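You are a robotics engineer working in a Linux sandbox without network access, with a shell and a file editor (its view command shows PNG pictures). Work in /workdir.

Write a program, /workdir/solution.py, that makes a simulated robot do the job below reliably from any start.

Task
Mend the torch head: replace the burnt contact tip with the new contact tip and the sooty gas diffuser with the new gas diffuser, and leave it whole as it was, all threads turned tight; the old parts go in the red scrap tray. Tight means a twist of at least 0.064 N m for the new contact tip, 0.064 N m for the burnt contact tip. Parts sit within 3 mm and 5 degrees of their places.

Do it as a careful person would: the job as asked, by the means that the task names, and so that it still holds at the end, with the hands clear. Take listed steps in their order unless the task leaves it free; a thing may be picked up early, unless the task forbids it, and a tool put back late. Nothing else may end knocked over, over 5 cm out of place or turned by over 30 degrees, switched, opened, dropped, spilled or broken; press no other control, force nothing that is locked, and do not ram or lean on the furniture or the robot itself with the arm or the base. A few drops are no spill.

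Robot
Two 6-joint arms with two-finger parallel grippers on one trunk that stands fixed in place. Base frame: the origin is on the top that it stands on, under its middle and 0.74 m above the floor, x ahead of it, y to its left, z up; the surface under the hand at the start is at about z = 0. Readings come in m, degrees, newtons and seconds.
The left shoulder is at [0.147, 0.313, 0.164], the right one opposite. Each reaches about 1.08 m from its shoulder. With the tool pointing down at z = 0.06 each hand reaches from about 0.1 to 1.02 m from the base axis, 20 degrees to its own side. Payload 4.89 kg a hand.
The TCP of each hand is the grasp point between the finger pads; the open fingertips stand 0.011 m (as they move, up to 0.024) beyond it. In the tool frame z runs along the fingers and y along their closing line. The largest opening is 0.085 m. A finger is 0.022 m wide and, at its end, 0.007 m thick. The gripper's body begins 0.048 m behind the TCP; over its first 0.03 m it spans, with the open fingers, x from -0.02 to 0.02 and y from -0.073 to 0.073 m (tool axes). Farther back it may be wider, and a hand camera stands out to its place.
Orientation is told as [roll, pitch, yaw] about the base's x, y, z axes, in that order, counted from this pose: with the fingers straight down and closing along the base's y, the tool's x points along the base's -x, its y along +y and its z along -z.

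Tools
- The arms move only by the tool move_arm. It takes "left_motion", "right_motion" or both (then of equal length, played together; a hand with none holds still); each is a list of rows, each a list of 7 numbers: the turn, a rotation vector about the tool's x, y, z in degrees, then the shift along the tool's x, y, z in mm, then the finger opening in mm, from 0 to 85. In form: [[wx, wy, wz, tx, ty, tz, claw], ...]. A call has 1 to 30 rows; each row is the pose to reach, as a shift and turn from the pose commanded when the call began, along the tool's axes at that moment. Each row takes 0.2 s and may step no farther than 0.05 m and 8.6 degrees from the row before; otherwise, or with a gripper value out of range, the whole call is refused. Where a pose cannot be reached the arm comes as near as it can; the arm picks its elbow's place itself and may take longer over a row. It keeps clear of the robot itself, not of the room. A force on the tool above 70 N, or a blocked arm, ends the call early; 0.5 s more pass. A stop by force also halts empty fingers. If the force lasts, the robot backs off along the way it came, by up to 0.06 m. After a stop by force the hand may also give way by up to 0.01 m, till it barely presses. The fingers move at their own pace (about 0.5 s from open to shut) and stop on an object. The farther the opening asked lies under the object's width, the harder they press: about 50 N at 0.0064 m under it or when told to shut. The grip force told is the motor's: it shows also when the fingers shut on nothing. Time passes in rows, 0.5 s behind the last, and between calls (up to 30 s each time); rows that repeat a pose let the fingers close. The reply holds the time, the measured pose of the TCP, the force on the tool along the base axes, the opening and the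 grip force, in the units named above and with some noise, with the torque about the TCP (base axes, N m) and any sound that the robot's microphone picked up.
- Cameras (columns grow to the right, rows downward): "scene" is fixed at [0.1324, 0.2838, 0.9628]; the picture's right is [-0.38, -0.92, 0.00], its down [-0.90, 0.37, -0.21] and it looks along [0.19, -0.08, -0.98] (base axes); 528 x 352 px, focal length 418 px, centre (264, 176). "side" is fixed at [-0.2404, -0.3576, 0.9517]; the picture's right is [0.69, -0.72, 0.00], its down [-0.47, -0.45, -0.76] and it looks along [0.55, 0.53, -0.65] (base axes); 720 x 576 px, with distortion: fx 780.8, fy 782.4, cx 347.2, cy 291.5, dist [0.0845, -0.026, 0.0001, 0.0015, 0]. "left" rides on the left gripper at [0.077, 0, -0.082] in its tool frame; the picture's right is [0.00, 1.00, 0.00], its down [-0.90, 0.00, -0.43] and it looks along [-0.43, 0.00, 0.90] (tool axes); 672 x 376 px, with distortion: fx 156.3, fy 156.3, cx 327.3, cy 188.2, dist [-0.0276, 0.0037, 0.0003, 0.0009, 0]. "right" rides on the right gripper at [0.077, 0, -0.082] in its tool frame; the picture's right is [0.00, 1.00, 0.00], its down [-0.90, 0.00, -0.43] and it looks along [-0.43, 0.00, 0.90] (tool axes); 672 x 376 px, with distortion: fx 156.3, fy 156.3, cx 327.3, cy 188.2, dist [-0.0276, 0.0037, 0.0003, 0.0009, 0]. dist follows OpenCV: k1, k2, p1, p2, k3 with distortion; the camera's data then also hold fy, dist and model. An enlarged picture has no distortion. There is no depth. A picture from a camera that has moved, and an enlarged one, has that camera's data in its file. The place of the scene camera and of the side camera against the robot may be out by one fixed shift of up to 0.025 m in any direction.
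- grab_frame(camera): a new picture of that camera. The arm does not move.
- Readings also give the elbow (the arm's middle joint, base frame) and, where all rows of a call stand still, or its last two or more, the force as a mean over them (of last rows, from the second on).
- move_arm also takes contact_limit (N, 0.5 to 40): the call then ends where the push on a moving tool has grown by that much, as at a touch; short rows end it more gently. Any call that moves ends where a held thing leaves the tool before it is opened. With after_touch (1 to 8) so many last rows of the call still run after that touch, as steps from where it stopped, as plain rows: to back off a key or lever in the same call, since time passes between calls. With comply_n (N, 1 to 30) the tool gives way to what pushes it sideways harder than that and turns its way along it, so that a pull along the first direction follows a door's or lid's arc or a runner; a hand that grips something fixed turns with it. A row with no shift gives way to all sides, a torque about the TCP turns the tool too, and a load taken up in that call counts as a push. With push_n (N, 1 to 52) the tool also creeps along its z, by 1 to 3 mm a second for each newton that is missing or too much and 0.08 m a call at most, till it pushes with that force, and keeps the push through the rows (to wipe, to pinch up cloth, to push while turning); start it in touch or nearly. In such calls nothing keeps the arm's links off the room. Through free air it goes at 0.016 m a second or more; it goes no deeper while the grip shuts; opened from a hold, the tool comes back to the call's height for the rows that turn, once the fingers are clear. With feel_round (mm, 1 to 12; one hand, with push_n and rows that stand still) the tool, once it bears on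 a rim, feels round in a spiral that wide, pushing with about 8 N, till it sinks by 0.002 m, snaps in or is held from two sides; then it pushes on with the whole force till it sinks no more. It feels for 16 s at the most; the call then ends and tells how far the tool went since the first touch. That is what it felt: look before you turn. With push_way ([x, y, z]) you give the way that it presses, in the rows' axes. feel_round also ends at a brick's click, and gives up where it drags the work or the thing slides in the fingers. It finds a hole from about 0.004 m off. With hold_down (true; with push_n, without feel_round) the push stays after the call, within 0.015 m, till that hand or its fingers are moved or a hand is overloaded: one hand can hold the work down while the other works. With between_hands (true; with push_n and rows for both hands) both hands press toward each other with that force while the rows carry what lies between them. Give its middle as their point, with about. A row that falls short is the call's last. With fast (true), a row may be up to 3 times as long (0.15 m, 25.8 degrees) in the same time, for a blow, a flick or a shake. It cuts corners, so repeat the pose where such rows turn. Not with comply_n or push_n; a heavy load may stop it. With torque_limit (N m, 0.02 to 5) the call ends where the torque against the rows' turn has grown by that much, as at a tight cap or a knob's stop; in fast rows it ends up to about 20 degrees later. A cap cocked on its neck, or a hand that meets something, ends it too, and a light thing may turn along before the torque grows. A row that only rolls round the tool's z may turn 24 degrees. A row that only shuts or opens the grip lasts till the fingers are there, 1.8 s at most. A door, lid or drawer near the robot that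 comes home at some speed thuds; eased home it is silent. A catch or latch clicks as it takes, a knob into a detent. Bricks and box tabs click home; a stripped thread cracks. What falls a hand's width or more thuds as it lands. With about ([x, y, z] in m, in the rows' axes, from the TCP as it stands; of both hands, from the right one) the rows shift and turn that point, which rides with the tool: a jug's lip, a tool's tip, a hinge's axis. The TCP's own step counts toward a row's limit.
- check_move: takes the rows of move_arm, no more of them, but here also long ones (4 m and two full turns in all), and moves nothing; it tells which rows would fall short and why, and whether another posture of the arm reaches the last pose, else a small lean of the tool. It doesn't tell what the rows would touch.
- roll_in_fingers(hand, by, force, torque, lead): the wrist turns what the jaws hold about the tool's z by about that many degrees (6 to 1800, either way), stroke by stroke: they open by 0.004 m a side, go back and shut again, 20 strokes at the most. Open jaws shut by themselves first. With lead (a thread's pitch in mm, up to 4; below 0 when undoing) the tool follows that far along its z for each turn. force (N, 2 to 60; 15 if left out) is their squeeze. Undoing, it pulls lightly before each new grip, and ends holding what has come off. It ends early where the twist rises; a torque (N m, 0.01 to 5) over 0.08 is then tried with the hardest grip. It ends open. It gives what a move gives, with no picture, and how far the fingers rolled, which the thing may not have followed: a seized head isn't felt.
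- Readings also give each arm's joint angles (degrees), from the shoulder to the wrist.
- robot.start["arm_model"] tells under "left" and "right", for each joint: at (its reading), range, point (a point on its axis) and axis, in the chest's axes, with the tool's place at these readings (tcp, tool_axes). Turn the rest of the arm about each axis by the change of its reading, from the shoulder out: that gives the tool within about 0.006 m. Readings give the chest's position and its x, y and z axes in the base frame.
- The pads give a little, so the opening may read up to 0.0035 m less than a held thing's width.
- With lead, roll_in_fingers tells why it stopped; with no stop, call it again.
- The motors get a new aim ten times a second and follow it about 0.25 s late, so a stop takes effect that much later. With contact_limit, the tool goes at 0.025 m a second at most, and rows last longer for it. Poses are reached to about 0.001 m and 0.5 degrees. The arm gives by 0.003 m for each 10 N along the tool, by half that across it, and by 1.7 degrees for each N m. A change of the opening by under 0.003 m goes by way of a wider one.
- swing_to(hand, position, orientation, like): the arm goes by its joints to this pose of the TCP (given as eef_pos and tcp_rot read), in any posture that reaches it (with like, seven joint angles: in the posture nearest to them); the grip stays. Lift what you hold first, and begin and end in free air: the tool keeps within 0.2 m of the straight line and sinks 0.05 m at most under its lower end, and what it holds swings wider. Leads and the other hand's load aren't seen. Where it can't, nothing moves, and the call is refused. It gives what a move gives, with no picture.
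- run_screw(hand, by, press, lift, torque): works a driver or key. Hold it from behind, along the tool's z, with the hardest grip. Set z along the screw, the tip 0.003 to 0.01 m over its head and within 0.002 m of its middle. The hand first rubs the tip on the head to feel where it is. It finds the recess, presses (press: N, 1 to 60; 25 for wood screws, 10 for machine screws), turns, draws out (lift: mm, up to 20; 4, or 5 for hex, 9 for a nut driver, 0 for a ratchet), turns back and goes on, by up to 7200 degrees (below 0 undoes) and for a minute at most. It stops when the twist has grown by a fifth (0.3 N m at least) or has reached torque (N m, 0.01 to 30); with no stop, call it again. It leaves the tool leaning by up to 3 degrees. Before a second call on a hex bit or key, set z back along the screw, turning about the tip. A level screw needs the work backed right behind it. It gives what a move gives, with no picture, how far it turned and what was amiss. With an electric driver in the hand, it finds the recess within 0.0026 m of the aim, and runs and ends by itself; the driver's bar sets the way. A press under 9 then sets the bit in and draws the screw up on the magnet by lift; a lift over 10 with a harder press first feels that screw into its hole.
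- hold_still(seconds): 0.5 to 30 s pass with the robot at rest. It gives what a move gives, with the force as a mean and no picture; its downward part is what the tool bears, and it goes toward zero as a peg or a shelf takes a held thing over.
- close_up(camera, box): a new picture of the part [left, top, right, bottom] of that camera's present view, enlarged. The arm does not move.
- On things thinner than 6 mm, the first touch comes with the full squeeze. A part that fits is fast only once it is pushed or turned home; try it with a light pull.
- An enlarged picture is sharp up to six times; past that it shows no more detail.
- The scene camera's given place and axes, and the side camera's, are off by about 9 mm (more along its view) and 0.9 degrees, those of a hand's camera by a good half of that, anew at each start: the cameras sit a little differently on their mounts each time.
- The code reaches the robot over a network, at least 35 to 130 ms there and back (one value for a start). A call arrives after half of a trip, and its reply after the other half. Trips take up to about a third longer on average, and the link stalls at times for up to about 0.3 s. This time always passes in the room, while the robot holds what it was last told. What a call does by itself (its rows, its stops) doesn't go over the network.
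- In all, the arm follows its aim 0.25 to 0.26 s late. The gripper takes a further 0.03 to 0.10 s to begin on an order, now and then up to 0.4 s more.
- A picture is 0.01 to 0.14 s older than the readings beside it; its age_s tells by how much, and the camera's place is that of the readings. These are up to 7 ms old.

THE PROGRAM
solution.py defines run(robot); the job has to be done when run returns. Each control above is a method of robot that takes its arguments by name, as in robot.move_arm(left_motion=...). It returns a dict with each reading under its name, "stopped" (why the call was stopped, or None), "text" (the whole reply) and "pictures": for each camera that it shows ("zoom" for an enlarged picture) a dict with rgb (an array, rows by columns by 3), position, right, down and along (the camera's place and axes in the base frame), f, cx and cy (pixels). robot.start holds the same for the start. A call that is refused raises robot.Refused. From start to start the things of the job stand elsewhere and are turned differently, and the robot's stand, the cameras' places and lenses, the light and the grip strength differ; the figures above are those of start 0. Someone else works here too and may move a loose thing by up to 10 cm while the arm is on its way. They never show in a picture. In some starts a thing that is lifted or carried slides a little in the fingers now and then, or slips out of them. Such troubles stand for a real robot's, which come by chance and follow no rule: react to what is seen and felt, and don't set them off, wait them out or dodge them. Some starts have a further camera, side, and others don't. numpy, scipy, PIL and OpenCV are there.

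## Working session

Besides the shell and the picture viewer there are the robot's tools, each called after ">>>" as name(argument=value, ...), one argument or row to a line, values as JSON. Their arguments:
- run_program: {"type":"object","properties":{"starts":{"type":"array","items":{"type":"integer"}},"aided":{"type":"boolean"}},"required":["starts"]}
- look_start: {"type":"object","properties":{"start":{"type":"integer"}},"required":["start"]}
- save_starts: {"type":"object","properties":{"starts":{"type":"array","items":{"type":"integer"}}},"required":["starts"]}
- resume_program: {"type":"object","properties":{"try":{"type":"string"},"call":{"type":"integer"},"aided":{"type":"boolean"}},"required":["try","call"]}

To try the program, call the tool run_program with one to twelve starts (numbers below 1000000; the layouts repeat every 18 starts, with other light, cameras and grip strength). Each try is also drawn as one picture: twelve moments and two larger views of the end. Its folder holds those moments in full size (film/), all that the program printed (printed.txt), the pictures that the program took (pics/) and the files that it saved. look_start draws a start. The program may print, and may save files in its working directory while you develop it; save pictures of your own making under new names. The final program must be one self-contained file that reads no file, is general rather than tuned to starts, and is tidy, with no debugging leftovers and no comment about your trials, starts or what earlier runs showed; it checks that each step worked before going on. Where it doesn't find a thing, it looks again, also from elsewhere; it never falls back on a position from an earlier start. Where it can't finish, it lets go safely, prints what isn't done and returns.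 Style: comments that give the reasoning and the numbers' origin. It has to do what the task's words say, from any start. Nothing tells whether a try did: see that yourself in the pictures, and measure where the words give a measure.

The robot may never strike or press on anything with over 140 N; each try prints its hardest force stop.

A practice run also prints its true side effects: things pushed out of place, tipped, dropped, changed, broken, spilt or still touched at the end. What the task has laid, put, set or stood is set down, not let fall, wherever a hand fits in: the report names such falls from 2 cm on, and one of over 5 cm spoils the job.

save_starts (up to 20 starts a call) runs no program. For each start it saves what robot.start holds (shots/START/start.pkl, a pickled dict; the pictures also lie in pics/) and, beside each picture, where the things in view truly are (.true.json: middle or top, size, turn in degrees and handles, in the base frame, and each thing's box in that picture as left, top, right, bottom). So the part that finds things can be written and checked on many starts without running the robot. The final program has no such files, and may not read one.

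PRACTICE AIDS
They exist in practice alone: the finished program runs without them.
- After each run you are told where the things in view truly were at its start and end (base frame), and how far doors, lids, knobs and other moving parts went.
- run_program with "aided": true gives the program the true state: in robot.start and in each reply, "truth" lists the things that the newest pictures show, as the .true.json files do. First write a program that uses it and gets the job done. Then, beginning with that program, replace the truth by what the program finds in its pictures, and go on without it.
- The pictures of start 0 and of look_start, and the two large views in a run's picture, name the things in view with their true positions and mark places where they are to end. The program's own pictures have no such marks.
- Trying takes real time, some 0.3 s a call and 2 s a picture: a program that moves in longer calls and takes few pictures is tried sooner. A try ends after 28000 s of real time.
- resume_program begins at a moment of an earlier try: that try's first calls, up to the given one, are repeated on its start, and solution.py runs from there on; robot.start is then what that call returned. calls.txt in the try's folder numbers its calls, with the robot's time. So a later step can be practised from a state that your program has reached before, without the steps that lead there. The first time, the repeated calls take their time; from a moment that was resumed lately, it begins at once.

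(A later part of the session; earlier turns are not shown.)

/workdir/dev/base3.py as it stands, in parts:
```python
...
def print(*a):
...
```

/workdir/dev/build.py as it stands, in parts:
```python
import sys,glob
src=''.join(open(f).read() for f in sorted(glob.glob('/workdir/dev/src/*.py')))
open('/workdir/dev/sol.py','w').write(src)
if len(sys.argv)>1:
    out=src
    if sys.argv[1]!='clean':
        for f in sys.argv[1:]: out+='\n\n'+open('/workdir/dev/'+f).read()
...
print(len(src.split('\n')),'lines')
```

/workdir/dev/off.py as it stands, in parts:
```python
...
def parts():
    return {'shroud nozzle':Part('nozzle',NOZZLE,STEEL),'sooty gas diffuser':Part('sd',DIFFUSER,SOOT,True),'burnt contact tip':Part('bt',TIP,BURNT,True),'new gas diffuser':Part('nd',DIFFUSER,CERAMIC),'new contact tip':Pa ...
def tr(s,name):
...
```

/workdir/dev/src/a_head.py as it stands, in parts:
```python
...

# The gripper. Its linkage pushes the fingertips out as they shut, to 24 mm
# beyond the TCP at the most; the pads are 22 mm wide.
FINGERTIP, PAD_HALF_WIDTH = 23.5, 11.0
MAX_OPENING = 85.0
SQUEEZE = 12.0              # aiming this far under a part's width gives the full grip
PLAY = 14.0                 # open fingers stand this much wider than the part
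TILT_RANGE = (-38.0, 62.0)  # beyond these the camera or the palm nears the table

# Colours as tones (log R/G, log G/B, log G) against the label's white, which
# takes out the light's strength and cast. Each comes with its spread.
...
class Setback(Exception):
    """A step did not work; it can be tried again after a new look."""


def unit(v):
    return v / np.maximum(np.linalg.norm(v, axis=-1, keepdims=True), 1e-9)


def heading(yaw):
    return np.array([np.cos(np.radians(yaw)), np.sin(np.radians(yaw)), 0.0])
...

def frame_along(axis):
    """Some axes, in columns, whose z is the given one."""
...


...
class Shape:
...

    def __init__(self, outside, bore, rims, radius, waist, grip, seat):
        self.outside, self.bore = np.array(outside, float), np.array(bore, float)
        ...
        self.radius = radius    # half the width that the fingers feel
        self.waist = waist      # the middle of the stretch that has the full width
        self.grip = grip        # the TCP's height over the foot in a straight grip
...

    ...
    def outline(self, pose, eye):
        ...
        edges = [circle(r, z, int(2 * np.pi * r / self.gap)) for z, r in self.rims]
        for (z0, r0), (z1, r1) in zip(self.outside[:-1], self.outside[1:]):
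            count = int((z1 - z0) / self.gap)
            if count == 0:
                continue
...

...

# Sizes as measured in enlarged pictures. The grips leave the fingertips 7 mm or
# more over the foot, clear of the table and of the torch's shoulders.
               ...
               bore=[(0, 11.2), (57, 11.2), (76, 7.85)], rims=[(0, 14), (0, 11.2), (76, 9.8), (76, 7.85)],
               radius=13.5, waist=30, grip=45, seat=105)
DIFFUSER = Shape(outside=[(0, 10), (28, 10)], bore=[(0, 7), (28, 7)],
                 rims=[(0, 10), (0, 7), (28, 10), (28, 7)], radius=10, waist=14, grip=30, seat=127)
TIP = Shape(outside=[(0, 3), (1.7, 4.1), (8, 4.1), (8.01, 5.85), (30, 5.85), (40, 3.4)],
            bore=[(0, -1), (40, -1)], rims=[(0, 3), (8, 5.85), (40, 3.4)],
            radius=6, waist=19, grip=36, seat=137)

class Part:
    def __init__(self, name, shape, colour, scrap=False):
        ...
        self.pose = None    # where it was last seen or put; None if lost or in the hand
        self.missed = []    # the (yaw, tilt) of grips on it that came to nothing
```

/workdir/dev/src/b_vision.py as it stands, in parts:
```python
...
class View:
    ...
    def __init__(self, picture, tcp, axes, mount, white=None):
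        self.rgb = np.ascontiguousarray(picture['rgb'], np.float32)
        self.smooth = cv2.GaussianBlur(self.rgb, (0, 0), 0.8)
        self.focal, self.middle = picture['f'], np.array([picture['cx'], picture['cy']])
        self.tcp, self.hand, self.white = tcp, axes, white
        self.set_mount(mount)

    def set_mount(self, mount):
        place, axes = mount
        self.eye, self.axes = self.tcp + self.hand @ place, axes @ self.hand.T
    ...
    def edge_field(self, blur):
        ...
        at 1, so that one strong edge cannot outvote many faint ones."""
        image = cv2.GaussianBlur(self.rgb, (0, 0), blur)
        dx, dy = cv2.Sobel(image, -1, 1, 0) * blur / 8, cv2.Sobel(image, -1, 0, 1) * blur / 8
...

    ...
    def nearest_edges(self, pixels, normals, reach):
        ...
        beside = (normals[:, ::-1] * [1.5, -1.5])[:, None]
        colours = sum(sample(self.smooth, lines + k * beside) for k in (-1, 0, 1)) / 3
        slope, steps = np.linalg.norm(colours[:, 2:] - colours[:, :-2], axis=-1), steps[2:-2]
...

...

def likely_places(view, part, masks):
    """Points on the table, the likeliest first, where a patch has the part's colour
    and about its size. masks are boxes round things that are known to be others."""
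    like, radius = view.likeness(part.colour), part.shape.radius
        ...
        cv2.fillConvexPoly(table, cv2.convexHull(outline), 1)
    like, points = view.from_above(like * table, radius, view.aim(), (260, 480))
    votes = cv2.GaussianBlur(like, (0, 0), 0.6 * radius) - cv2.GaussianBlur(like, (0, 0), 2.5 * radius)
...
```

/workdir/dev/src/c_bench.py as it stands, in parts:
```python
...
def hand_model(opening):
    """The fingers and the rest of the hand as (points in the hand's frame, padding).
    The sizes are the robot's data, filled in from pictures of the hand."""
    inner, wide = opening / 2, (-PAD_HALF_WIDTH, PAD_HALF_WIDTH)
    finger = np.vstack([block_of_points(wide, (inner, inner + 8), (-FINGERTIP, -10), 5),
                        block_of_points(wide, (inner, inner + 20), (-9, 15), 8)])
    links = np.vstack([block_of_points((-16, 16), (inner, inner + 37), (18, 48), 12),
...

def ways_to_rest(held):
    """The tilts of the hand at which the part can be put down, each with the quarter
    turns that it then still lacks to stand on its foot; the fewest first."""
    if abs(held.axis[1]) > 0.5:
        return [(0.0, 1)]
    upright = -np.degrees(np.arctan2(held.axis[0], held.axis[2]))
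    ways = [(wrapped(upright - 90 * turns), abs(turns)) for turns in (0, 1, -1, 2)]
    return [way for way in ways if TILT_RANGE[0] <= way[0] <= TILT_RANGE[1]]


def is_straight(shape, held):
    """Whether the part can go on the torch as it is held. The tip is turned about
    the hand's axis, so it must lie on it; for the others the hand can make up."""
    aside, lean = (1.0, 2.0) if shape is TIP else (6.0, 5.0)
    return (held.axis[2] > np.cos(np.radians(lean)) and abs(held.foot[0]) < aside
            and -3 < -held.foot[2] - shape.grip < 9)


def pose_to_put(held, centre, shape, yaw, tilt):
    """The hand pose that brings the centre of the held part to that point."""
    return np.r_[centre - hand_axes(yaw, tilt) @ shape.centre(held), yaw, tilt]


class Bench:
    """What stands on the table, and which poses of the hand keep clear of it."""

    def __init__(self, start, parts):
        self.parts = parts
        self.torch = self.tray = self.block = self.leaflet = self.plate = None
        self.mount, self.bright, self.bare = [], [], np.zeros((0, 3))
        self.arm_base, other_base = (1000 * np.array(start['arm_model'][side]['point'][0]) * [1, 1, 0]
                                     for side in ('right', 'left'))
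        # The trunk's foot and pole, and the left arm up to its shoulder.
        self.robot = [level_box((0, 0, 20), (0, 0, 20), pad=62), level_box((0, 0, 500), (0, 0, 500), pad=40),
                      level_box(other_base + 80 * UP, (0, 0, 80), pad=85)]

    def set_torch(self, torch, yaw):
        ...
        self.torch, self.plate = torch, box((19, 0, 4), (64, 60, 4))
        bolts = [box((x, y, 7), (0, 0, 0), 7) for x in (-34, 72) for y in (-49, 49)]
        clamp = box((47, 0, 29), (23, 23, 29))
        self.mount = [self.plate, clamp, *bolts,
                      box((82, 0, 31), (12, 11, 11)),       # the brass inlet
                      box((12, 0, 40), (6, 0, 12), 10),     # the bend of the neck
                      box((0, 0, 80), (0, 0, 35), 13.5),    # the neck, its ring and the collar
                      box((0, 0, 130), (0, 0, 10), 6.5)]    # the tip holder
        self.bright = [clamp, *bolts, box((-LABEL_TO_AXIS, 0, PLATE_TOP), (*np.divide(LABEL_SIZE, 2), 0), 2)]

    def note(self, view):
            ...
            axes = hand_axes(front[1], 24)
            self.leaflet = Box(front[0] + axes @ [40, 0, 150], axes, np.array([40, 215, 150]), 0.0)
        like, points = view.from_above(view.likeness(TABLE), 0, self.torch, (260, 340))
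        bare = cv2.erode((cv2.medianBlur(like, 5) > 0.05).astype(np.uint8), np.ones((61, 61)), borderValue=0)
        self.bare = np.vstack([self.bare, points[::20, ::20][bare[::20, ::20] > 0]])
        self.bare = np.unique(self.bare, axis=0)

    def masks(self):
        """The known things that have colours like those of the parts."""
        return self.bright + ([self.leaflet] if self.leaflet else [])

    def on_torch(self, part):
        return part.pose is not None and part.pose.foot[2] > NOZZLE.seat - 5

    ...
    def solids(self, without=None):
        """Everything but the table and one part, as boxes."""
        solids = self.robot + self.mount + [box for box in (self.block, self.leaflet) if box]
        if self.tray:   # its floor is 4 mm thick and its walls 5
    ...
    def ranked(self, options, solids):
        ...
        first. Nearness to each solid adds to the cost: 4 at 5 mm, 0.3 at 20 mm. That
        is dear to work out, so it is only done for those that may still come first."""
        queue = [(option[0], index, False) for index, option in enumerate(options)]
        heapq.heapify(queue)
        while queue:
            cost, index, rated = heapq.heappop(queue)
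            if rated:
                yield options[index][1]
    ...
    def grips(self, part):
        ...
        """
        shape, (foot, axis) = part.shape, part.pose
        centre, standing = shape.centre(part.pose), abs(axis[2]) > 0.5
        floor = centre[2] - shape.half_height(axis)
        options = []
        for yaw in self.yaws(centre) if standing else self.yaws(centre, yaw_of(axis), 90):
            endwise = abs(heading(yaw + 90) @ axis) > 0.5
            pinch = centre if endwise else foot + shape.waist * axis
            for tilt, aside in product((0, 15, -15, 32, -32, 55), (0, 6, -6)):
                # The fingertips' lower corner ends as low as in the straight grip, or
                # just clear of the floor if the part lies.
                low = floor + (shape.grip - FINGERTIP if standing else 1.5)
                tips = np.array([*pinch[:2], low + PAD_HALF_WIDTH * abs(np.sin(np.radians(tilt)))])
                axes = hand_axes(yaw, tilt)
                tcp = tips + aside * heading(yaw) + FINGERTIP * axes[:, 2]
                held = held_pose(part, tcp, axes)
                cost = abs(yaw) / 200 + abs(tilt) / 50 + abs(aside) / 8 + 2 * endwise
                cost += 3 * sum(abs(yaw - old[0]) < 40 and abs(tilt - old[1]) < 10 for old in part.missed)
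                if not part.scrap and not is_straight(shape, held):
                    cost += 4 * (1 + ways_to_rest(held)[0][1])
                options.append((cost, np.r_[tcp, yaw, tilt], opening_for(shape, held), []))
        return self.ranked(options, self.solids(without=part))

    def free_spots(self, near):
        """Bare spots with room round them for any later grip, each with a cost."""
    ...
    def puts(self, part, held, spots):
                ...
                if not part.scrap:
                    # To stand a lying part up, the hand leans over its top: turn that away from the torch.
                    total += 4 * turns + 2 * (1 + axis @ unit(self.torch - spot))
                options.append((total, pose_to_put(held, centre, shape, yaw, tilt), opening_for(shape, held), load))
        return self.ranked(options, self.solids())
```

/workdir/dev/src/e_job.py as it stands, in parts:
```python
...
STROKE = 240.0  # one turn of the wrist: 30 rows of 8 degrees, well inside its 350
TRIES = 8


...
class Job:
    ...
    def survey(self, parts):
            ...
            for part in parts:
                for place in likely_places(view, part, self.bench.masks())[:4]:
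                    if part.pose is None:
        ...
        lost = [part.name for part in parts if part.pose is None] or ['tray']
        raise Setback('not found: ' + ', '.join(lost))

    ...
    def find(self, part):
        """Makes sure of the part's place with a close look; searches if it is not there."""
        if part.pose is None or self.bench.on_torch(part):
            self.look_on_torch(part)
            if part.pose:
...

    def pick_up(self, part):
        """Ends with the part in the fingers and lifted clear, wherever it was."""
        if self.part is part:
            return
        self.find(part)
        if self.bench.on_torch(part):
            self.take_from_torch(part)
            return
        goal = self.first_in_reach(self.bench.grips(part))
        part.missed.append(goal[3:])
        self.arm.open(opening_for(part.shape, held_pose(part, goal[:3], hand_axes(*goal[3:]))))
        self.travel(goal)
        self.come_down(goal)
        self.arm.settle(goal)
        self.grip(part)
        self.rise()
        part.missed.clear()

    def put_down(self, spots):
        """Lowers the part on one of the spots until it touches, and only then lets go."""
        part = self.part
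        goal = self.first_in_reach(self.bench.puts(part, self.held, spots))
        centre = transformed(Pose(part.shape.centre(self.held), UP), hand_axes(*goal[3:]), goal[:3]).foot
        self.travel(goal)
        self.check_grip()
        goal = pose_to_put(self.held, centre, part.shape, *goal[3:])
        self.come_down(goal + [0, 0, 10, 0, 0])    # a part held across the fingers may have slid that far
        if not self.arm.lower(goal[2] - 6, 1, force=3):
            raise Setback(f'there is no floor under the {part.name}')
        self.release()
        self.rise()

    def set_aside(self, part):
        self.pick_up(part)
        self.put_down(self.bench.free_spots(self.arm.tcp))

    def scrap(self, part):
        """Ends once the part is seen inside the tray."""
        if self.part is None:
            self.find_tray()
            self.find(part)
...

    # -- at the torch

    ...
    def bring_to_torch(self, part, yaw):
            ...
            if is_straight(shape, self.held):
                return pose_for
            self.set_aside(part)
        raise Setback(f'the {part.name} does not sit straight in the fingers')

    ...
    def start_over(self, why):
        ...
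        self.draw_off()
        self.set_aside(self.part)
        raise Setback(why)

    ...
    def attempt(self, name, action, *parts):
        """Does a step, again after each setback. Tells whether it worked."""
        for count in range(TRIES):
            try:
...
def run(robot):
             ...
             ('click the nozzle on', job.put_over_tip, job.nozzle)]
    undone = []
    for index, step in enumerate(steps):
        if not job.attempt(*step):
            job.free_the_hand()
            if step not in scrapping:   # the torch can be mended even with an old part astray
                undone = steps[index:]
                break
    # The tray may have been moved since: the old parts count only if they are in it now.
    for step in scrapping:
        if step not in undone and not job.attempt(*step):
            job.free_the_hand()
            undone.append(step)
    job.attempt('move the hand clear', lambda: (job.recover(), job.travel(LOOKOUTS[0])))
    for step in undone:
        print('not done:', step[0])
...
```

View /tmp/v/a.png

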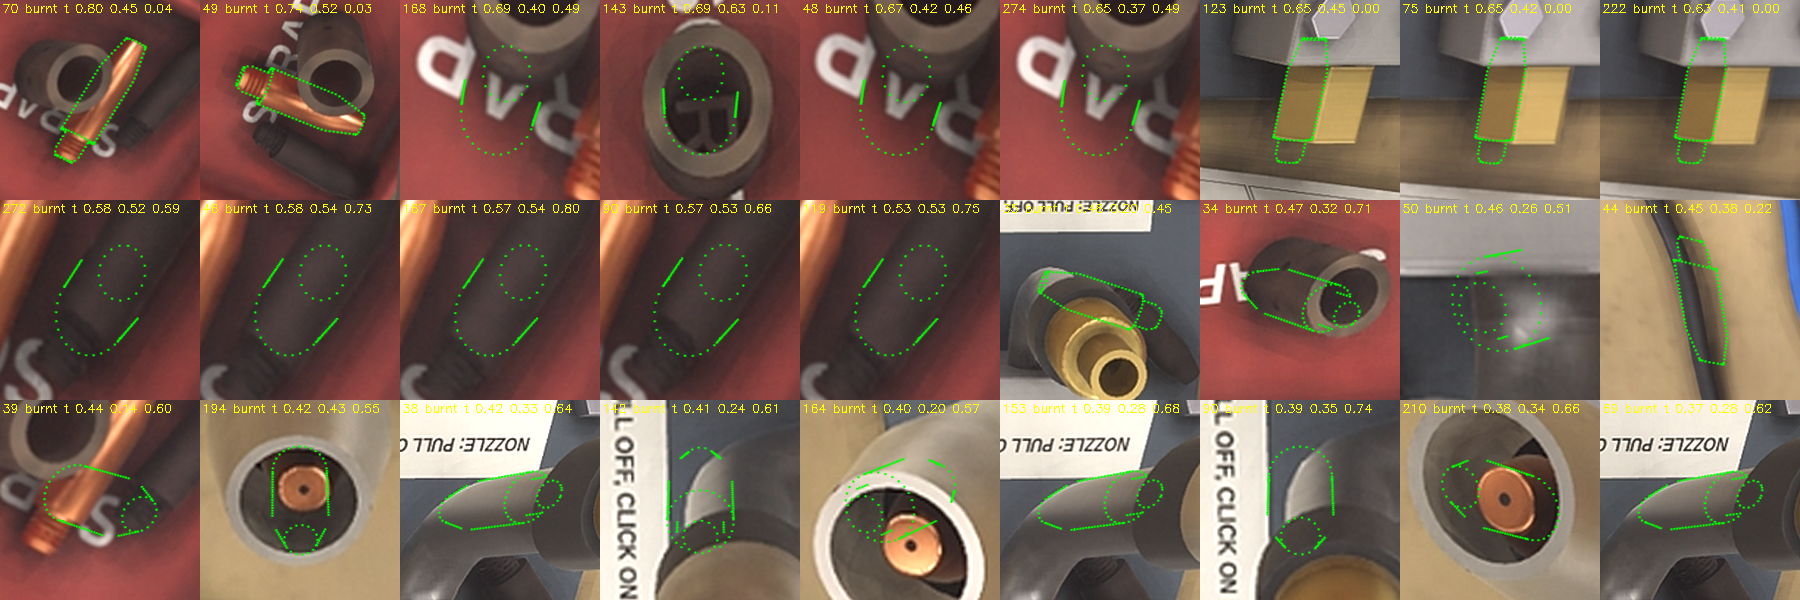

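```bash
cd /workdir; cp -r dev/src dev/src_v1; python3 - <<'E'
import re
def sub(f,a,b,n=1):
    s=open(f).read(); assert s.count(a)>=1,(f,a); assert n!=1 or s.count(a)==1,(f,a,s.count(a)); open(f,'w').write(s.replace(a,b))
A='dev/src/a_head.py'; B='dev/src/b_vision.py'
sub(A,'''# The gripper. Its linkage pushes the fingertips out as they shut, to 24 mm
# beyond the TCP at the most; the pads are 22 mm wide.
FINGERTIP, PAD_HALF_WIDTH = 23.5, 11.0
''','''# The gripper. Its linkage pushes the fingertips out as they shut; this is how far
# they stand beyond the TCP for some openings, as measured by touch.
FINGERTIPS = {26: 24.0, 41: 22.4, 54: 20.1, 66: 17.5, 85: 11.0}
PAD_HALF_WIDTH = 11.0
''')
sub(A,"PLAY = 14.0 ","PLAY = 10.0 ")
sub(A,'''    """A step did not work; it can be tried again after a new look."""
''','''    """A step did not work; it can be tried again after a new look."""
    tries = 1


class NotFound(Setback):
    """A search from all sides has come to nothing, which uses up half of a step's tries."""
    tries = TRIES // 2
''')
sub(A,'''# Colours as tones''','''TRIES = 10                  # setbacks that one step may have

# Colours as tones''')
sub(A,'''def frame_along(axis):''','''def fingertip(opening):
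    return np.interp(opening, list(FINGERTIPS), list(FINGERTIPS.values()))


def frame_along(axis):''')
sub(A,"radius, waist, grip, seat):","radius, body, grip, seat):")
sub(A,"self.waist = waist      # the middle of the stretch that has the full width","self.body = body        # the stretch that has this width")
sub(A,"waist=30,","body=(0, 57),"); sub(A,"waist=14,","body=(0, 28),"); sub(A,"waist=19,","body=(8, 30),")
sub(A,"The grips leave the fingertips 7 mm or","The grips leave the fingertips 6 mm or")
sub(A,'''        for (z0, r0), (z1, r1) in zip(self.outside[:-1], self.outside[1:]):
            count = int((z1 - z0) / self.gap)
''','''        slant = np.hypot(*unit(eye)[:2])    # foreshortened flanks get fewer points
        for (z0, r0), (z1, r1) in zip(self.outside[:-1], self.outside[1:]):
            count = int(slant * (z1 - z0) / self.gap)
''')
sub(A,"        self.missed = []    # the (yaw, tilt) of grips on it that came to nothing\n","")
sub(B,'''        self.smooth = cv2.GaussianBlur(self.rgb, (0, 0), 0.8)
''','''        self.smooth = cv2.GaussianBlur(self.rgb, (0, 0), 0.8)
        # Edges are looked for in brightness and in hue. Hue is not dimmed by shade,
        # and is all that sets the burnt tip off from the dark plate or the tray.
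        hue = 350 * np.diff(self.rgb) / (self.smooth.mean(2, keepdims=True) + 20)
        self.contrast = np.dstack([1.7 * self.rgb.mean(2), hue])
        self.fine_contrast = cv2.GaussianBlur(self.contrast, (0, 0), 0.8)
''')
sub(B,"image = cv2.GaussianBlur(self.rgb, (0, 0), blur)","image = cv2.GaussianBlur(self.contrast, (0, 0), blur)")
sub(B,"colours = sum(sample(self.smooth, lines","colours = sum(sample(self.fine_contrast, lines")
sub(B,'''def likely_places(view, part, masks):
    """Points on the table, the likeliest first, where a patch has the part's colour
    and about its size. masks are boxes round things that are known to be others."""''','''def likely_places(view, part, torch, masks):
    """Points on the table round the torch, the likeliest first, where a patch has the part's
    colour and about its size. masks are boxes round things that are known to be others."""''')
sub(B,"view.from_above(like * table, radius, view.aim(), (260, 480))","view.from_above(like * table, radius, torch, (400, 480))")
E
python3 dev/build.py; export OMP_NUM_THREADS=1 OPENBLAS_NUM_THREADS=1; rm /tmp/res_2*; cat /tmp/o8.py; cat /tmp/o9.py; (python3 /tmp/q3.py 0 1 0 > /tmp/q3.log 2>&1 &) ; grep -n "self.rgb\|s.rgb" /tmp/q3.py | head -3
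```

```text
1482 lines
import sys; sys.path.insert(0,'/workdir/dev')
from off import *
ims=[]; P=parts()
for run in RUNS:
    S,m,white,b=quick(run)
    for i,s in enumerate(S):
        if np.hypot(*(1000*s['p']-b.torch)[:2])>10 or s['tag'].startswith('hand') or s['tag'].startswith('put'): continue
        if s['tag']=='cal' and S[i+1]['tag']=='cal': continue
        v=mk(s,m,white); out=[]
        for nm,part in P.items():
            M=match_on_torch(v,part,b.torch)
            out.append(f"{part.name[:2]} {M.met:.2f}/{M.likeness:.2f} {M.pose.foot[2]-part.shape.seat:+.1f}"+('*' if is_seen(M) else ' '))
            if is_seen(M): ims.append(draw(v,part,M.pose,f'{run[9:]} {i} {part.name} {M.met:.2f} {M.likeness:.2f}'))
        print(run[9:],i,s['tag'][:11].ljust(11),'z',round(1000*s['p'][2]),' | '.join(out))
sheet(ims,10,190)
import sys; sys.path.insert(0,'/workdir/dev')
from off import *
ims=[]; P=parts()
for run in RUNS:
    S,m,white,b=quick(run); n={}
    for i,s in enumerate(S):
        kind,_,nm=s['tag'].partition(' ')
        if kind!='hand' or nm not in P: continue
        part=P[nm]; sh=part.shape
        if 1000*s['op']<2*sh.radius-4.5: continue
        T=tr(s,nm); H=s['R']@FLIP
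        c=H.T@(1000*np.array(T['centre'])-1000*s['p']) if T else np.full(3,np.nan)
        v=mk(s,m,white,True); t=time.time(); M=match_in_hand(v,part,Pose(np.array([0,0,-sh.grip*1.]),UP))
        e=sh.centre(M.pose)-c; lean=np.degrees(np.arctan2(M.pose.axis[0],M.pose.axis[2]))
        print(run[9:],i,part.name[:3],f'{time.time()-t:.1f}s met {M.met:.2f} col {M.likeness:.2f} foot',M.pose.foot,'err',e,f'lean {lean:.1f} tilt',T and T['tilt'])
        n[nm]=n.get(nm,0)+1
        if n[nm]<=2: ims.append(draw(v,part,M.pose,f'{run[9:]} {i} {M.met:.2f} {M.likeness:.2f}'))
sheet(ims,10,190)
10:            g=s.rgb.mean(2); r,gr,b=s.rgb.transpose(2,0,1); gs=cv2.GaussianBlur(g,(0,0),1.0)
13:        else: s.e=s.rgb
16:        r=s.rgb; s.rgb=s.e; f=super().edge_field(blur); s.rgb=r; return f
```

```bash
cd /workdir; cat > dev/reg.py <<'E'
"""regression of calibrate / on-torch / in-hand matches on saved pictures"""
import sys; sys.path.insert(0,'/workdir/dev')
from off import *
cv2.setNumThreads(1)
P=parts(); pos=[]; neg=[]; hand=[]; cal=[]
for run in RUNS:
    S,m,white,b=quick(run)
    try:
        _,m2,w2,b2,info=setup(run); cal.append([*(m2[0]-m[0]),*(b2.torch-b.torch)[:2]])
    except Exception as e: print(run,'cal',repr(e))
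    for i,s in enumerate(S):
        kind,_,nm=s['tag'].partition(' ')
        if kind=='hand' and nm in P:
            part=P[nm]; sh=part.shape; T=tr(s,nm)
            if 1000*s['op']<2*sh.radius-4.5 or not T: continue
            c=(s['R']@FLIP).T@(1000*np.array(T['centre'])-1000*s['p'])
            M=match_in_hand(mk(s,m,white,True),part,Pose(np.array([0,0,-sh.grip*1.]),UP))
            hand.append((part.name,M.met,sh.centre(M.pose)[2]-c[2])); continue
        if np.hypot(*(1000*s['p']-b.torch)[:2])>10 or s['tag'].startswith('hand') or s['tag'].startswith('put'): continue
        if s['tag']=='cal' and S[i+1]['tag']=='cal': continue
        v=mk(s,m,white)
        def on(nm):
            T=tr(s,nm); return T and np.hypot(*(1000*np.array(T['centre'])-b.torch)[:2])<5 and T['centre'][2]>.1
        for nm,part in P.items():
            M=match_on_torch(v,part,b.torch)
            if on(nm):
                if part.shape is not NOZZLE and on('shroud nozzle'): continue
                if part.shape is TIP and (on('sooty gas diffuser') or on('new gas diffuser')): continue
                pos.append((part.name,M.met,M.likeness,part.shape.centre(M.pose)[2]-1000*tr(s,nm)['centre'][2]))
            else: neg.append((part.name,M.met,M.likeness))
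print('cal change',np.abs(cal).max(0),np.mean(cal,0))
for p in P.values():
    a=np.array([x[1:] for x in pos if x[0]==p.name]).reshape(-1,3); n=np.array([x[1:] for x in neg if x[0]==p.name]); h=np.array([x[1:] for x in hand if x[0]==p.name]).reshape(-1,2)
    if len(a): print(p.name,'on torch',len(a),'met min %.2f like min %.2f dz %.1f..%.1f'%(a[:,0].min(),a[:,1].min(),a[:,2].min(),a[:,2].max()),'| absent',len(n),'max met with colour %.2f'%np.r_[0,n[n[:,1]>.15,0]].max())
    if len(h): print('   in hand',len(h),'met min %.2f dz %.1f..%.1f'%(h[:,0].min(),h[:,1].min(),h[:,1].max()))
E
export OMP_NUM_THREADS=1 OPENBLAS_NUM_THREADS=1; time python3 dev/reg.py; sleep 100; python3 /tmp/q4.py; cat /tmp/q3.log
```

```text
cal change [0.16 0.01 0.15 0.01 0.01] [ 0.08 -0.   -0.07  0.    0.  ]
nozzle on torch 22 met min 0.79 like min 0.60 dz -0.9..1.9 | absent 32 max met with colour 0.29
   in hand 55 met min 0.19 dz -1.7..227.0
sd on torch 19 met min 0.74 like min 0.34 dz 1.1..2.3 | absent 35 max met with colour 0.29
   in hand 16 met min 0.68 dz -1.1..0.8
bt on torch 9 met min 0.32 like min 0.11 dz -1.4..2.1 | absent 4 max met with colour 0.00
   in hand 24 met min 0.65 dz -0.9..1.3
   in hand 21 met min 0.33 dz -6.0..0.6
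/tmp/res_0_20_0.pkl
  right 52 mean err 0.57 33/28/62 44/33/72 44/32/38 45/32/69 45/33/62 46/33/67 47/32/59 48/31/55 48/33/59 49/37/51 49/35/52 51/41/78
  wrong 35 68/64/12 64/45/0 62/47/0 62/42/48 62/42/44 60/46/0 57/37/50 53/42/29 51/38/26 44/31/24 43/26/51 42/40/50
  missed [('13', 90, 30), ('13', 46, 29), ('13', 272, 30), ('13', 54, 6), ('13', 36, 6), ('13', 156, 6), ('13', 167, 15), ('13', 119, 15)]
/tmp/res_350_20_0.pkl
  right 55 mean err 0.59 55/38/60 57/40/38 57/37/55 68/66/83 69/53/67 69/53/59 69/58/78 69/48/52 69/57/72 69/61/69 70/68/69 70/56/47
  wrong 32 80/45/4 74/52/3 69/40/49 69/63/11 67/42/46 65/37/49 65/45/0 65/42/0 63/41/0 58/52/59 58/54/73 57/54/80
  missed [('13', 272, 18), ('13', 46, 15), ('13', 167, 15), ('13', 90, 17), ('13', 119, 15)]
real	2m44.391s
user	2m37.767s
sys	0m3.084s
```

```bash
cd /workdir; export OMP_NUM_THREADS=1 OPENBLAS_NUM_THREADS=1; python3 - <<'E'
s=open('dev/reg.py').read()
s=s.replace("hand.append((part.name,M.met,sh.centre(M.pose)[2]-c[2])); continue","hand.append((part.name,M.met,sh.centre(M.pose)[2]-c[2]))\n            if M.met<.55 or abs(hand[-1][2])>1.5: print('hand',run,i,hand[-1],c,T['tilt'],s['op'])\n            continue")
s=s.replace("            else: neg.append","                if M.met<.65: print('torch',run,i,s['tag'],pos[-1],1000*s['p'][2])\n            else: neg.append")
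s=s.replace("_,m2,w2,b2,info=setup(run)","_,m2,w2,b2,info=setup(run) if 'cal' in sys.argv else (0,m,0,b,0)")
open('dev/reg.py','w').write(s)
E
python3 dev/reg.py 2>&1 | cut -c1-200 | sed 's/np.float[0-9]*//g'; python3 /tmp/q4.py | head -4;  python3 /tmp/q4.py | grep -A3 res_0_1_
```

```text
hand 012_start0 23 ('nozzle', (0.5399943), (-0.07524269641156156)) [-0.24 -0.4  -7.  ] 0 26.4
hand 012_start0 32 ('nozzle', (0.5253243), (0.6102169686415673)) [ 0.95  0.26 -7.1 ] 0 26.5
hand 012_start0 34 ('nozzle', (0.3225214), (204.00038348422902)) [ -41.09   15.64 -224.84] 90 20.7
hand 012_start1 17 ('nt', (0.5418218), (0.017746479328247133)) [  0.03   0.18 -15.5 ] 0 12.0
hand 012_start1 19 ('nt', (0.5448897), (0.5935737965409089)) [  0.    0.6 -16.1] 0 11.799999999999999
hand 012_start2 8 ('nozzle', (0.3149803), (-1.0316964967232272)) [-0.27  0.29 -6.4 ] 0 27.099999999999998
hand 012_start2 9 ('nozzle', (0.3349322), (-0.8526910376242878)) [-0.51  0.4  -6.4 ] 0 27.099999999999998
hand 012_start2 18 ('nt', (0.5377435), (-0.876347978404878)) [ -0.32   0.17 -15.9 ] 1 12.0
hand 012_start2 27 ('nozzle', (0.2870944), (-0.4893471287608806)) [ 0.02 -0.04 -6.9 ] 0 27.400000000000002
hand 012_start2 28 ('nozzle', (0.18746331), (9.084728044231639)) [ 0.2  -0.14 -7.2 ] 0 27.400000000000002
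hand 012_start2 29 ('nozzle', (0.26754633), (-0.37744698826599343)) [ 0.12  0.2  -7.2 ] 0 27.400000000000002
hand 012_start2 33 ('nt', (0.5031852), (-0.7568770363176398)) [  1.13   0.3  -16.1 ] 0 12.1
hand 012_start2 42 ('nozzle', (0.27363476), (-0.15822765050889487)) [-0.02  0.27 -7.3 ] 0 27.400000000000002
hand 012_start2 43 ('nozzle', (0.3218831), (-0.3069810119970011)) [-0.38  0.24 -7.3 ] 0 27.400000000000002
hand 012_start2 44 ('nozzle', (0.31377137), (-1.2473179869878575)) [-0.01 -0.66 -6.3 ] 0 27.400000000000002
hand 012_start5 9 ('nozzle', (0.5177271), (-0.5599534492383658)) [ 0.2   0.42 -6.5 ] 1 27.099999999999998
hand 012_start5 17 ('nt', (0.52465624), (0.2106698624881549)) [  0.27   0.46 -15.7 ] 0 11.700000000000001
hand 012_start5 18 ('nt', (0.47874352), (0.03234676927887392)) [ -0.44  -0.26 -16.1 ] 0 11.700000000000001
hand 012_start5 19 ('nt', (0.5275054), (0.1988389342878243)) [  0.7   -0.47 -15.7 ] 0 11.700000000000001
hand 012_start5 27 ('nt', (0.4803173), (-0.26183962571866815)) [  0.16   0.26 -16.6 ] 1 11.5
hand 012_start5 28 ('nt', (0.4666689), (-1.2049021879440982)) [ -0.72   0.02 -15.6 ] 0 11.5
hand 012_start5 32 ('nozzle', (0.41427112), (-1.3985044973822838)) [-0.24  0.09 -6.9 ] 0 27.0
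hand 012_start5 33 ('nozzle', (0.411594), (-0.2609141912539483)) [ 0.22 -0.   -6.5 ] 1 27.0
hand 012_start5 34 ('nozzle', (0.3816232), (-1.7080756247644748)) [-0.71 -0.11 -6.6 ] 0 27.0
hand 012_start7 17 ('nozzle', (0.39234203), (227.0287893293689)) [   1.     36.81 -224.86] 88 20.1
hand 012_start10 23 ('nozzle', (0.35291347), (207.40473980718664)) [  29.5  -233.11 -228.08] 90 20.0
hand 012_start16 8 ('nozzle', (0.46815118), (0.9363170620608674)) [-0.39  0.06 -7.4 ] 0 27.400000000000002
hand 012_start16 9 ('nozzle', (0.4765156), (0.4399722721026027)) [-0.3   0.01 -6.9 ] 0 27.400000000000002
hand 014_start2 23 ('nt', (0.32697326), (-0.00772810417140235)) [ -0.4   -0.14 -16.3 ] 0 12.0
torch 014_start3 18 lie burnt contact tip ('bt', (0.530825), (0.10752715), (1.6176656625112855)) 132.3
torch 014_start3 19 lie burnt contact tip ('bt', (0.5284027), (0.2810446), (2.1059223377335456)) 133.3
hand 014_start3 23 ('nt', (0.40911624), (-6.03967567292486)) [-0.22 -0.44 -7.3 ] 5 11.9
torch 014_start5 13 lie sooty gas diffuser ('bt', (0.31600952), (0.57757664), (-1.3671518471274737)) 128.89999999999998
torch 014_start5 14 lie sooty gas diffuser ('bt', (0.40402636), (0.20822956), (0.9629469705591873)) 128.70000000000002
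cal change [0. 0. 0. 0. 0.] [0. 0. 0. 0. 0.]
nozzle on torch 22 met min 0.79 like min 0.60 dz -0.9..1.9 | absent 32 max met with colour 0.29
   in hand 55 met min 0.19 dz -1.7..227.0
sd on torch 19 met min 0.74 like min 0.34 dz 1.1..2.3 | absent 35 max met with colour 0.29
   in hand 16 met min 0.68 dz -1.1..0.8
bt on torch 9 met min 0.32 like min 0.11 dz -1.4..2.1 | absent 4 max met with colour 0.00
   in hand 24 met min 0.65 dz -0.9..1.3
   in hand 21 met min 0.33 dz -6.0..0.6
/tmp/res_0_1_0.pkl
  right 60 mean err 0.61 55/47/68 56/46/45 56/38/60 56/40/38 57/37/55 58/50/59 62/51/65 63/54/64 69/53/59 69/53/67 69/57/72 70/58/78
  wrong 27 89/68/0 86/68/0 85/68/0 81/44/4 72/52/3 65/44/0 64/57/10 64/42/0 63/41/0 51/43/55 47/22/60 44/21/45
  missed []
/tmp/res_0_1_0.pkl
  right 60 mean err 0.61 55/47/68 56/46/45 56/38/60 56/40/38 57/37/55 58/50/59 62/51/65 63/54/64 69/53/59 69/53/67 69/57/72 70/58/78
  wrong 27 89/68/0 86/68/0 85/68/0 81/44/4 72/52/3 65/44/0 64/57/10 64/42/0 63/41/0 51/43/55 47/22/60 44/21/45
  missed []
```

```bash
cd /workdir; cat > /tmp/q6.py <<'E'
import sys; sys.path.insert(0,'/workdir/dev')
from off import *
P=parts(); ims=[]
for run,ks in (('012_start2',(8,28,42)),('012_start5',(32,27)),('012_start16',(8,)),('012_start0',(23,)),('014_start2',(23,)),('012_start13',(8,9))):
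    S,m,white,b=quick(run)
    for i in ks:
        s=S[i]; nm=s['tag'].partition(' ')[2]
        if nm not in P: continue
        part=P[nm]; v=mk(s,m,white,True); M=match_in_hand(v,part,Pose(np.array([0,0,-part.shape.grip*1.]),UP))
        ims.append(draw(v,part,M.pose,f'{run[9:]} {i} {M.met:.2f} {M.likeness:.2f}'))
sheet(ims,5,300)
E
rm -f /tmp/v/a.png; python3 /tmp/q6.py; ls /tmp/v
```

```text
a.png
b.png
```

View /tmp/v/a.png

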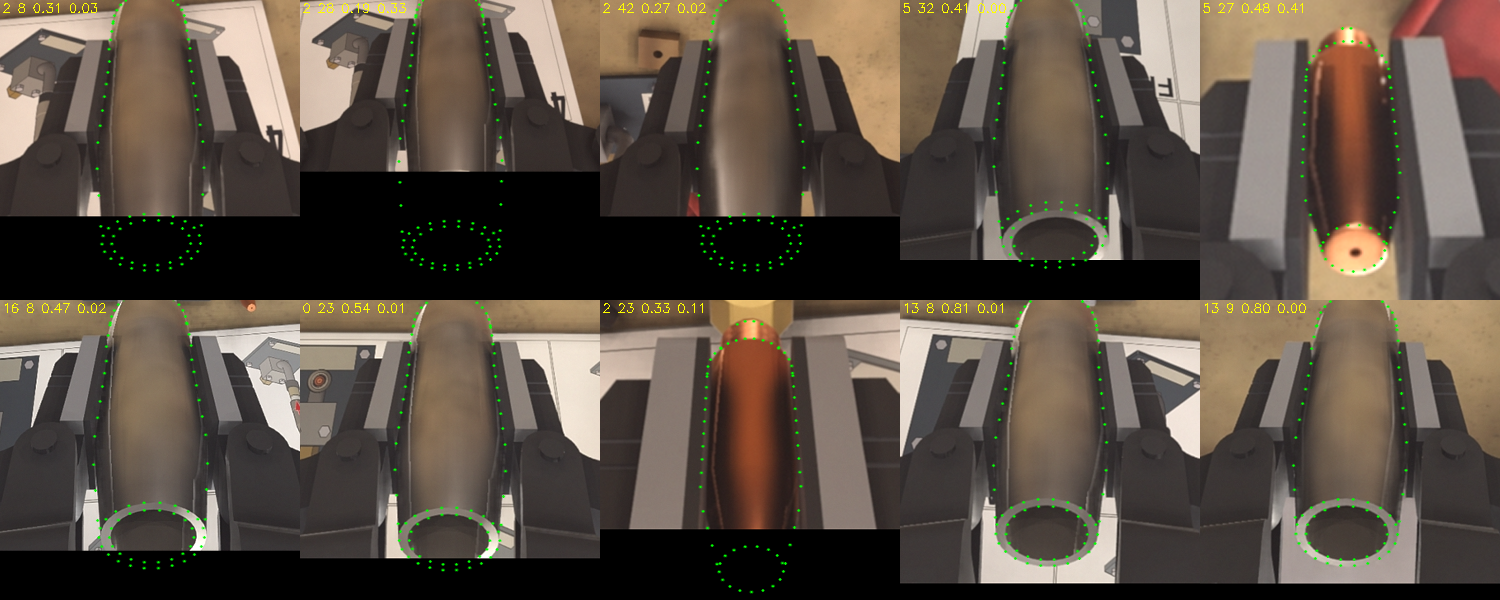

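```bash
cd /workdir; python3 - <<'E'
def sub(f,a,b):
    s=open(f).read(); assert s.count(a)==1,(f,a,s.count(a)); open(f,'w').write(s.replace(a,b))
def between(f,a,b,new):
    s=open(f).read(); i=s.index(a); j=s.index(b,i); open(f,'w').write(s[:i]+new+s[j:])
C='dev/src/c_bench.py'; J='dev/src/e_job.py'
sub(C,'''    The sizes are the robot's data, filled in from pictures of the hand."""
    inner, wide = opening / 2, (-PAD_HALF_WIDTH, PAD_HALF_WIDTH)
    finger = np.vstack([block_of_points(wide, (inner, inner + 8), (-FINGERTIP, -10), 5),
''','''    The sizes are the robot's data, filled in from pictures of the hand. The fingers
    also take up the room through which they are going to shut."""
    inner, wide = opening / 2, (-PAD_HALF_WIDTH, PAD_HALF_WIDTH)
    tips = -fingertip(opening - PLAY)
    finger = np.vstack([block_of_points(wide, (inner - PLAY / 2 + 1, inner + 7.5), (tips, -10), 4),
''')
between(C,'def ways_to_rest','def is_straight','''def ways_to_rest(held):
    """The tilts of the hand at which the part can be put down, each with the quarter
    turns that it then still lacks to stand on its foot; the fewest first."""
    if abs(held.axis[1]) > 0.5:
        return [(0.0, 1)]
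    upright = -np.degrees(np.arctan2(held.axis[0], held.axis[2]))
    ways = [(wrapped(upright - 90 * turns), abs(turns)) for turns in (0, 1, -1, 2)]
    ways = [way for way in ways if TILT_RANGE[0] <= way[0] <= TILT_RANGE[1]]
    # To stand on it, the foot has to stick out past the fingertips' corners.
    tips = lattice((-PAD_HALF_WIDTH, PAD_HALF_WIDTH), [0], [-fingertip(0)])
    sticks_out = ((tips - held.foot) @ held.axis).min() > 3
    return [way for way in ways if way[1] or sticks_out] or ways


def spot_on_pad(depth, tilt, width):
    """The point of the hand's frame that lies depth mm higher than the pads' lowest
    corner, as far from their edges as it can be."""
    sine, cosine = abs(np.sin(np.radians(tilt))), np.cos(np.radians(tilt))
    inward = min(PAD_HALF_WIDTH, depth / (2 * sine + 1e-9))
    return np.array([np.sign(tilt) * (PAD_HALF_WIDTH - inward), 0,
                     (depth - inward * sine) / cosine - fingertip(width)])


def is_firm(shape, held):
    """Whether the pads cover the middle of the part's ends, or a fifth of the line along its flank."""
    if abs(held.axis[1]) > 0.5:
        line = shape.centre(held)[None]
    else:
        line = held.foot + np.linspace(*shape.body, 25)[:, None] * held.axis
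    inside = (abs(line[:, 0]) < PAD_HALF_WIDTH - 1) & (line[:, 2] > 1 - fingertip(width_of(shape, held)))
    return inside.mean() > 0.2


''')
sub(C,'''        self.torch = self.tray = self.block = self.leaflet = self.plate = None
        self.mount, self.bright, self.bare = [], [], np.zeros((0, 3))
''','''        self.torch = self.tray = self.block = self.leaflet = self.back = self.plate = None
        self.mount, self.lookalikes, self.bare = [], [], np.zeros((0, 3))
        self.missed = []    # the hand poses of grips and puts that came to nothing
''')
sub(C,'''        self.mount = [self.plate, clamp, *bolts,
                      box((82, 0, 31), (12, 11, 11)),       # the brass inlet
                      box((12, 0, 40), (6, 0, 12), 10),     # the bend of the neck
                      box((0, 0, 80), (0, 0, 35), 13.5),    # the neck, its ring and the collar
                      box((0, 0, 130), (0, 0, 10), 6.5)]    # the tip holder
        self.bright = [clamp, *bolts, box((-LABEL_TO_AXIS, 0, PLATE_TOP), (*np.divide(LABEL_SIZE, 2), 0), 2)]
''','''        clamp = box((47, 0, 29), (23, 23, 29))
        neck = [box((12, 0, 40), (6, 0, 12), 10), box((0, 0, 80), (0, 0, 35), 13.5)]    # its bend and its stem
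        inlet, holder = box((82, 0, 31), (12, 11, 11)), box((0, 0, 130), (0, 0, 10), 6.5)
        label = box((-LABEL_TO_AXIS, 0, PLATE_TOP), (*np.divide(LABEL_SIZE, 2), 0), 2)
        self.mount = [self.plate, clamp, *bolts, *neck, inlet, holder]
        self.lookalikes = [clamp, *bolts, *neck, label]
''')
sub(C,'''for y in (-49, 49)]
        clamp = box((47, 0, 29), (23, 23, 29))
        clamp''','''for y in (-49, 49)]
        clamp''')
sub(C,'''np.array([40, 215, 150]), 0.0)
''','''np.array([40, 215, 150]), 0.0)
            # Beside it stand a wall and another board. Higher than the fingers,
            # the arm keeps in front of the leaflet's slope all along the bench.
            axes = hand_axes(0, 24)
            self.back = Box(front[0] + axes @ [115, 0, 380], axes, np.array([100, 1000, 220]), 0.0)
''')
between(C,'    def masks(self):','    def on_torch','''    def masks(self):
        """The known things that have colours like those of the parts."""
        others = [part.shape.box(part.pose) for part in self.parts if part.pose]
        return self.lookalikes + self.robot[1:] + others + ([self.leaflet] if self.leaflet else [])

''')
sub(C,'''        # The trunk's foot and pole, and the left arm up to its shoulder.
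        self.robot = [level_box((0, 0, 20), (0, 0, 20), pad=62), level_box((0, 0, 500), (0, 0, 500), pad=40),
''','''        # The trunk's pole and its foot, and the left arm up to its shoulder.
        self.robot = [level_box((0, 0, 500), (0, 0, 500), pad=40), level_box((0, 0, 20), (0, 0, 20), pad=62),
''')
sub(C,"(self.block, self.leaflet) if box]","(self.block, self.leaflet, self.back) if box]")
sub(C,'''        is dear to work out, so it is only done for those that may still come first."""
        queue = [(option[0], index, False) for index, option in enumerate(options)]
''','''        is dear to work out, so it is only done for those that may still come first.
        Each like pose that came to nothing adds 3, so that a new try is another one."""
        def misses(pose):
            return sum((abs(pose - old) < (30, 30, 30, 40, 10)).all() for old in self.missed)
        queue = [(option[0] + 3 * misses(option[1]), index, False) for index, option in enumerate(options)]
''')
between(C,'''        shape, (foot, axis) = part.shape, part.pose
        centre, standing''','    def free_spots','''        shape, (foot, axis) = part.shape, part.pose
        centre, standing = shape.centre(part.pose), abs(axis[2]) > 0.5
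        # The pads' lowest corner ends as low as in the straight grip, or just clear of the floor.
        low = centre[2] - shape.half_height(axis) + (shape.grip - fingertip(0) if standing else 1.3)
        options = []
        for yaw in self.yaws(centre) if standing else self.yaws(centre, yaw_of(axis), 90):
            endwise = abs(heading(yaw + 90) @ axis) > 0.5
            pinch = centre if endwise else foot + np.mean(shape.body) * axis
            width = shape.length if endwise else 2 * shape.radius
            for tilt, aside in product((0, 15, -15, 32, -32, 55), (0, 4, -4, 8, -8)):
                axes = hand_axes(yaw, tilt)
                tcp = pinch + aside * heading(yaw) - axes @ spot_on_pad(pinch[2] - low, tilt, width)
                held = held_pose(part, tcp, axes)
                cost = abs(yaw) / 200 + abs(tilt) / 50 + abs(aside) / 8 + 5 * endwise
                if not part.scrap and not is_straight(shape, held):
                    cost += 4 * (1 + ways_to_rest(held)[0][1])
                if is_firm(shape, held):
                    options.append((cost, np.r_[tcp, yaw, tilt], opening_for(shape, held), []))
        return self.ranked(options, self.solids(without=part))

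''')
sub(C,'''                    # To stand a lying part up, the hand leans over its top: turn that away from the torch.
                    total += 4 * turns + 2 * (1 + axis @ unit(self.torch - spot))
''','''                    # To stand a lying part up, the hand leans over its top. There is
                    # room for that on the side of the arm, so the top should point there.
                    total += 4 * turns + 2 * axis @ unit(spot - self.arm_base)
''')

sub(J,"TRIES = 8\n","")
sub(J,"likely_places(view, part, self.bench.masks())","likely_places(view, part, self.bench.torch, self.bench.masks())")
sub(J,"raise Setback('not found: '","raise NotFound('not found: '")
sub(J,'''        """Makes sure of the part's place with a close look; searches if it is not there."""
''','''        """Makes sure of the part's place with a close look; searches if it is not there."""
        self.empty_the_hand()
''')
between(J,'    def pick_up(self, part):','    # -- at the torch','''    def pick_up(self, part):
        """Ends with the part in the fingers and lifted clear, wherever it was."""
        if self.part is not part:
            self.find(part)
            self.take(part)

    def take(self, part):
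        if self.bench.on_torch(part):
            self.take_from_torch(part)
            return
        goal = self.first_in_reach(self.bench.grips(part))
        self.bench.missed.append(goal)
        self.arm.open(opening_for(part.shape, held_pose(part, goal[:3], hand_axes(*goal[3:]))))
        self.travel(goal)
        self.come_down(goal)
        self.arm.settle(goal)
        self.grip(part)
        self.rise()
        self.bench.missed.pop()

    def put_down(self, spots):
        """Lowers the part on one of the spots until it touches, and only then lets go."""
        part = self.part
        goal = self.first_in_reach(self.bench.puts(part, self.held, spots))
        self.bench.missed.append(goal)
        centre = goal[:3] + hand_axes(*goal[3:]) @ part.shape.centre(self.held)
        self.travel(goal)
        self.check_grip()
        goal = pose_to_put(self.held, centre, part.shape, *goal[3:])
        self.come_down(goal + [0, 0, 10, 0, 0])    # a part held across the fingers may have slid that far
        if not self.arm.lower(goal[2] - 8, 1, force=3):
            raise Setback(f'there is no floor under the {part.name}')
        self.release()
        self.rise()
        self.bench.missed.pop()

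    def empty_the_hand(self):
        if self.part:
            self.put_down(self.bench.free_spots(self.arm.tcp))

    def set_aside(self, part):
        self.pick_up(part)
        self.empty_the_hand()

    def shows_in_tray(self, part):
        self.find_tray()
        self.find(part)
        return self.bench.in_tray(part)

    def scrap(self, part):
        """Ends once the part is seen inside the tray."""
        if self.part is not part:
            if self.shows_in_tray(part):
                return
            self.take(part)
        self.find_tray()
        self.put_down(self.bench.tray_spots())
        if not self.shows_in_tray(part):
            raise Setback(f'the {part.name} is not in the tray')

''')
sub(J,'''                return pose_for
            self.set_aside(part)
''','''                return pose_for
            self.empty_the_hand()
''')
sub(J,"        self.set_aside(self.part)\n        raise Setback(why)","        self.empty_the_hand()\n        raise Setback(why)")
between(J,'        for count in range(TRIES):','\n\ndef run','''        used = 0
        while used < TRIES:
            try:
                if used:
                    self.recover()
                action(*parts)
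                return True
            except Setback as why:
                print(f'{name}: {why}')
                used += why.tries
        return False

    def clear_the_hand(self):
        self.recover()
        self.empty_the_hand()
        self.travel(LOOKOUTS[0])
''')
between(J,'    undone = []','    for step in undone:','''    undone = []
    for index, step in enumerate(steps):
        if not job.attempt(*step):
            job.attempt('let go safely', job.clear_the_hand)
            if step not in scrapping:   # the torch can be mended even with an old part astray
                undone = steps[index:]
                break
    # The tray may have been moved since: the old parts count only if they are in it now.
    undone += [step for step in scrapping if step not in undone and not job.attempt(*step)]
    job.attempt('move the hand clear', job.clear_the_hand)
''')
E
python3 dev/build.py; cat /tmp/o11.py | head -60
```

```text
1523 lines
import sys; sys.path.insert(0,'/workdir/dev')
from off import *
from itertools import islice
for run in RUNS:
    S,m,white,b=quick(run); P=parts(); s=[x for x in S if x['tag']=='survey2'][0]; b.note(mk(s,m,white)); b.parts=list(P.values())
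    for nm in ('shroud nozzle','sooty gas diffuser','burnt contact tip'): P[nm].pose=Pose(b.torch+P[nm].shape.seat*UP,UP)
    for nm in ('new gas diffuser','new contact tip'):
        c=1000*np.array(tr(s,nm)['centre']); P[nm].pose=Pose(c-UP*P[nm].shape.length/2,UP)
    print(run,'torch',b.torch)
    for nm in ('new gas diffuser','new contact tip'):
        t=time.time(); g=list(islice(b.grips(P[nm]),2)); print('  ',nm,P[nm].pose.foot,g,f'{time.time()-t:.1f}s')
    held=Pose(-45*UP,UP); noz=P['shroud nozzle']; noz.pose=None
    t=time.time(); g=list(islice(b.puts(noz,held,b.free_spots(b.torch)),2)); print('   put nozzle',g,f'{time.time()-t:.1f}s')
    t=time.time(); r=b.route(np.r_[b.torch+228*UP,0,0],g[0],27,[(NOZZLE.surface(held),0.)]); print('   route',r[:,2],f'{time.time()-t:.1f}s')
    sd=P['sooty gas diffuser']; sd.pose=None
    t=time.time(); g=list(islice(b.puts(sd,Pose(-30*UP,UP),b.tray_spots()),1)); print('   put sd',g,b.tray.centre,f'{time.time()-t:.1f}s')
    sd.pose=Pose(g[0][:3]-30*UP,UP); bt=P['burnt contact tip']; bt.pose=None
    t=time.time(); g=list(islice(b.puts(bt,Pose(-36*UP,UP),b.tray_spots()),1)); print('   put bt',g,f'{time.time()-t:.1f}s')
```

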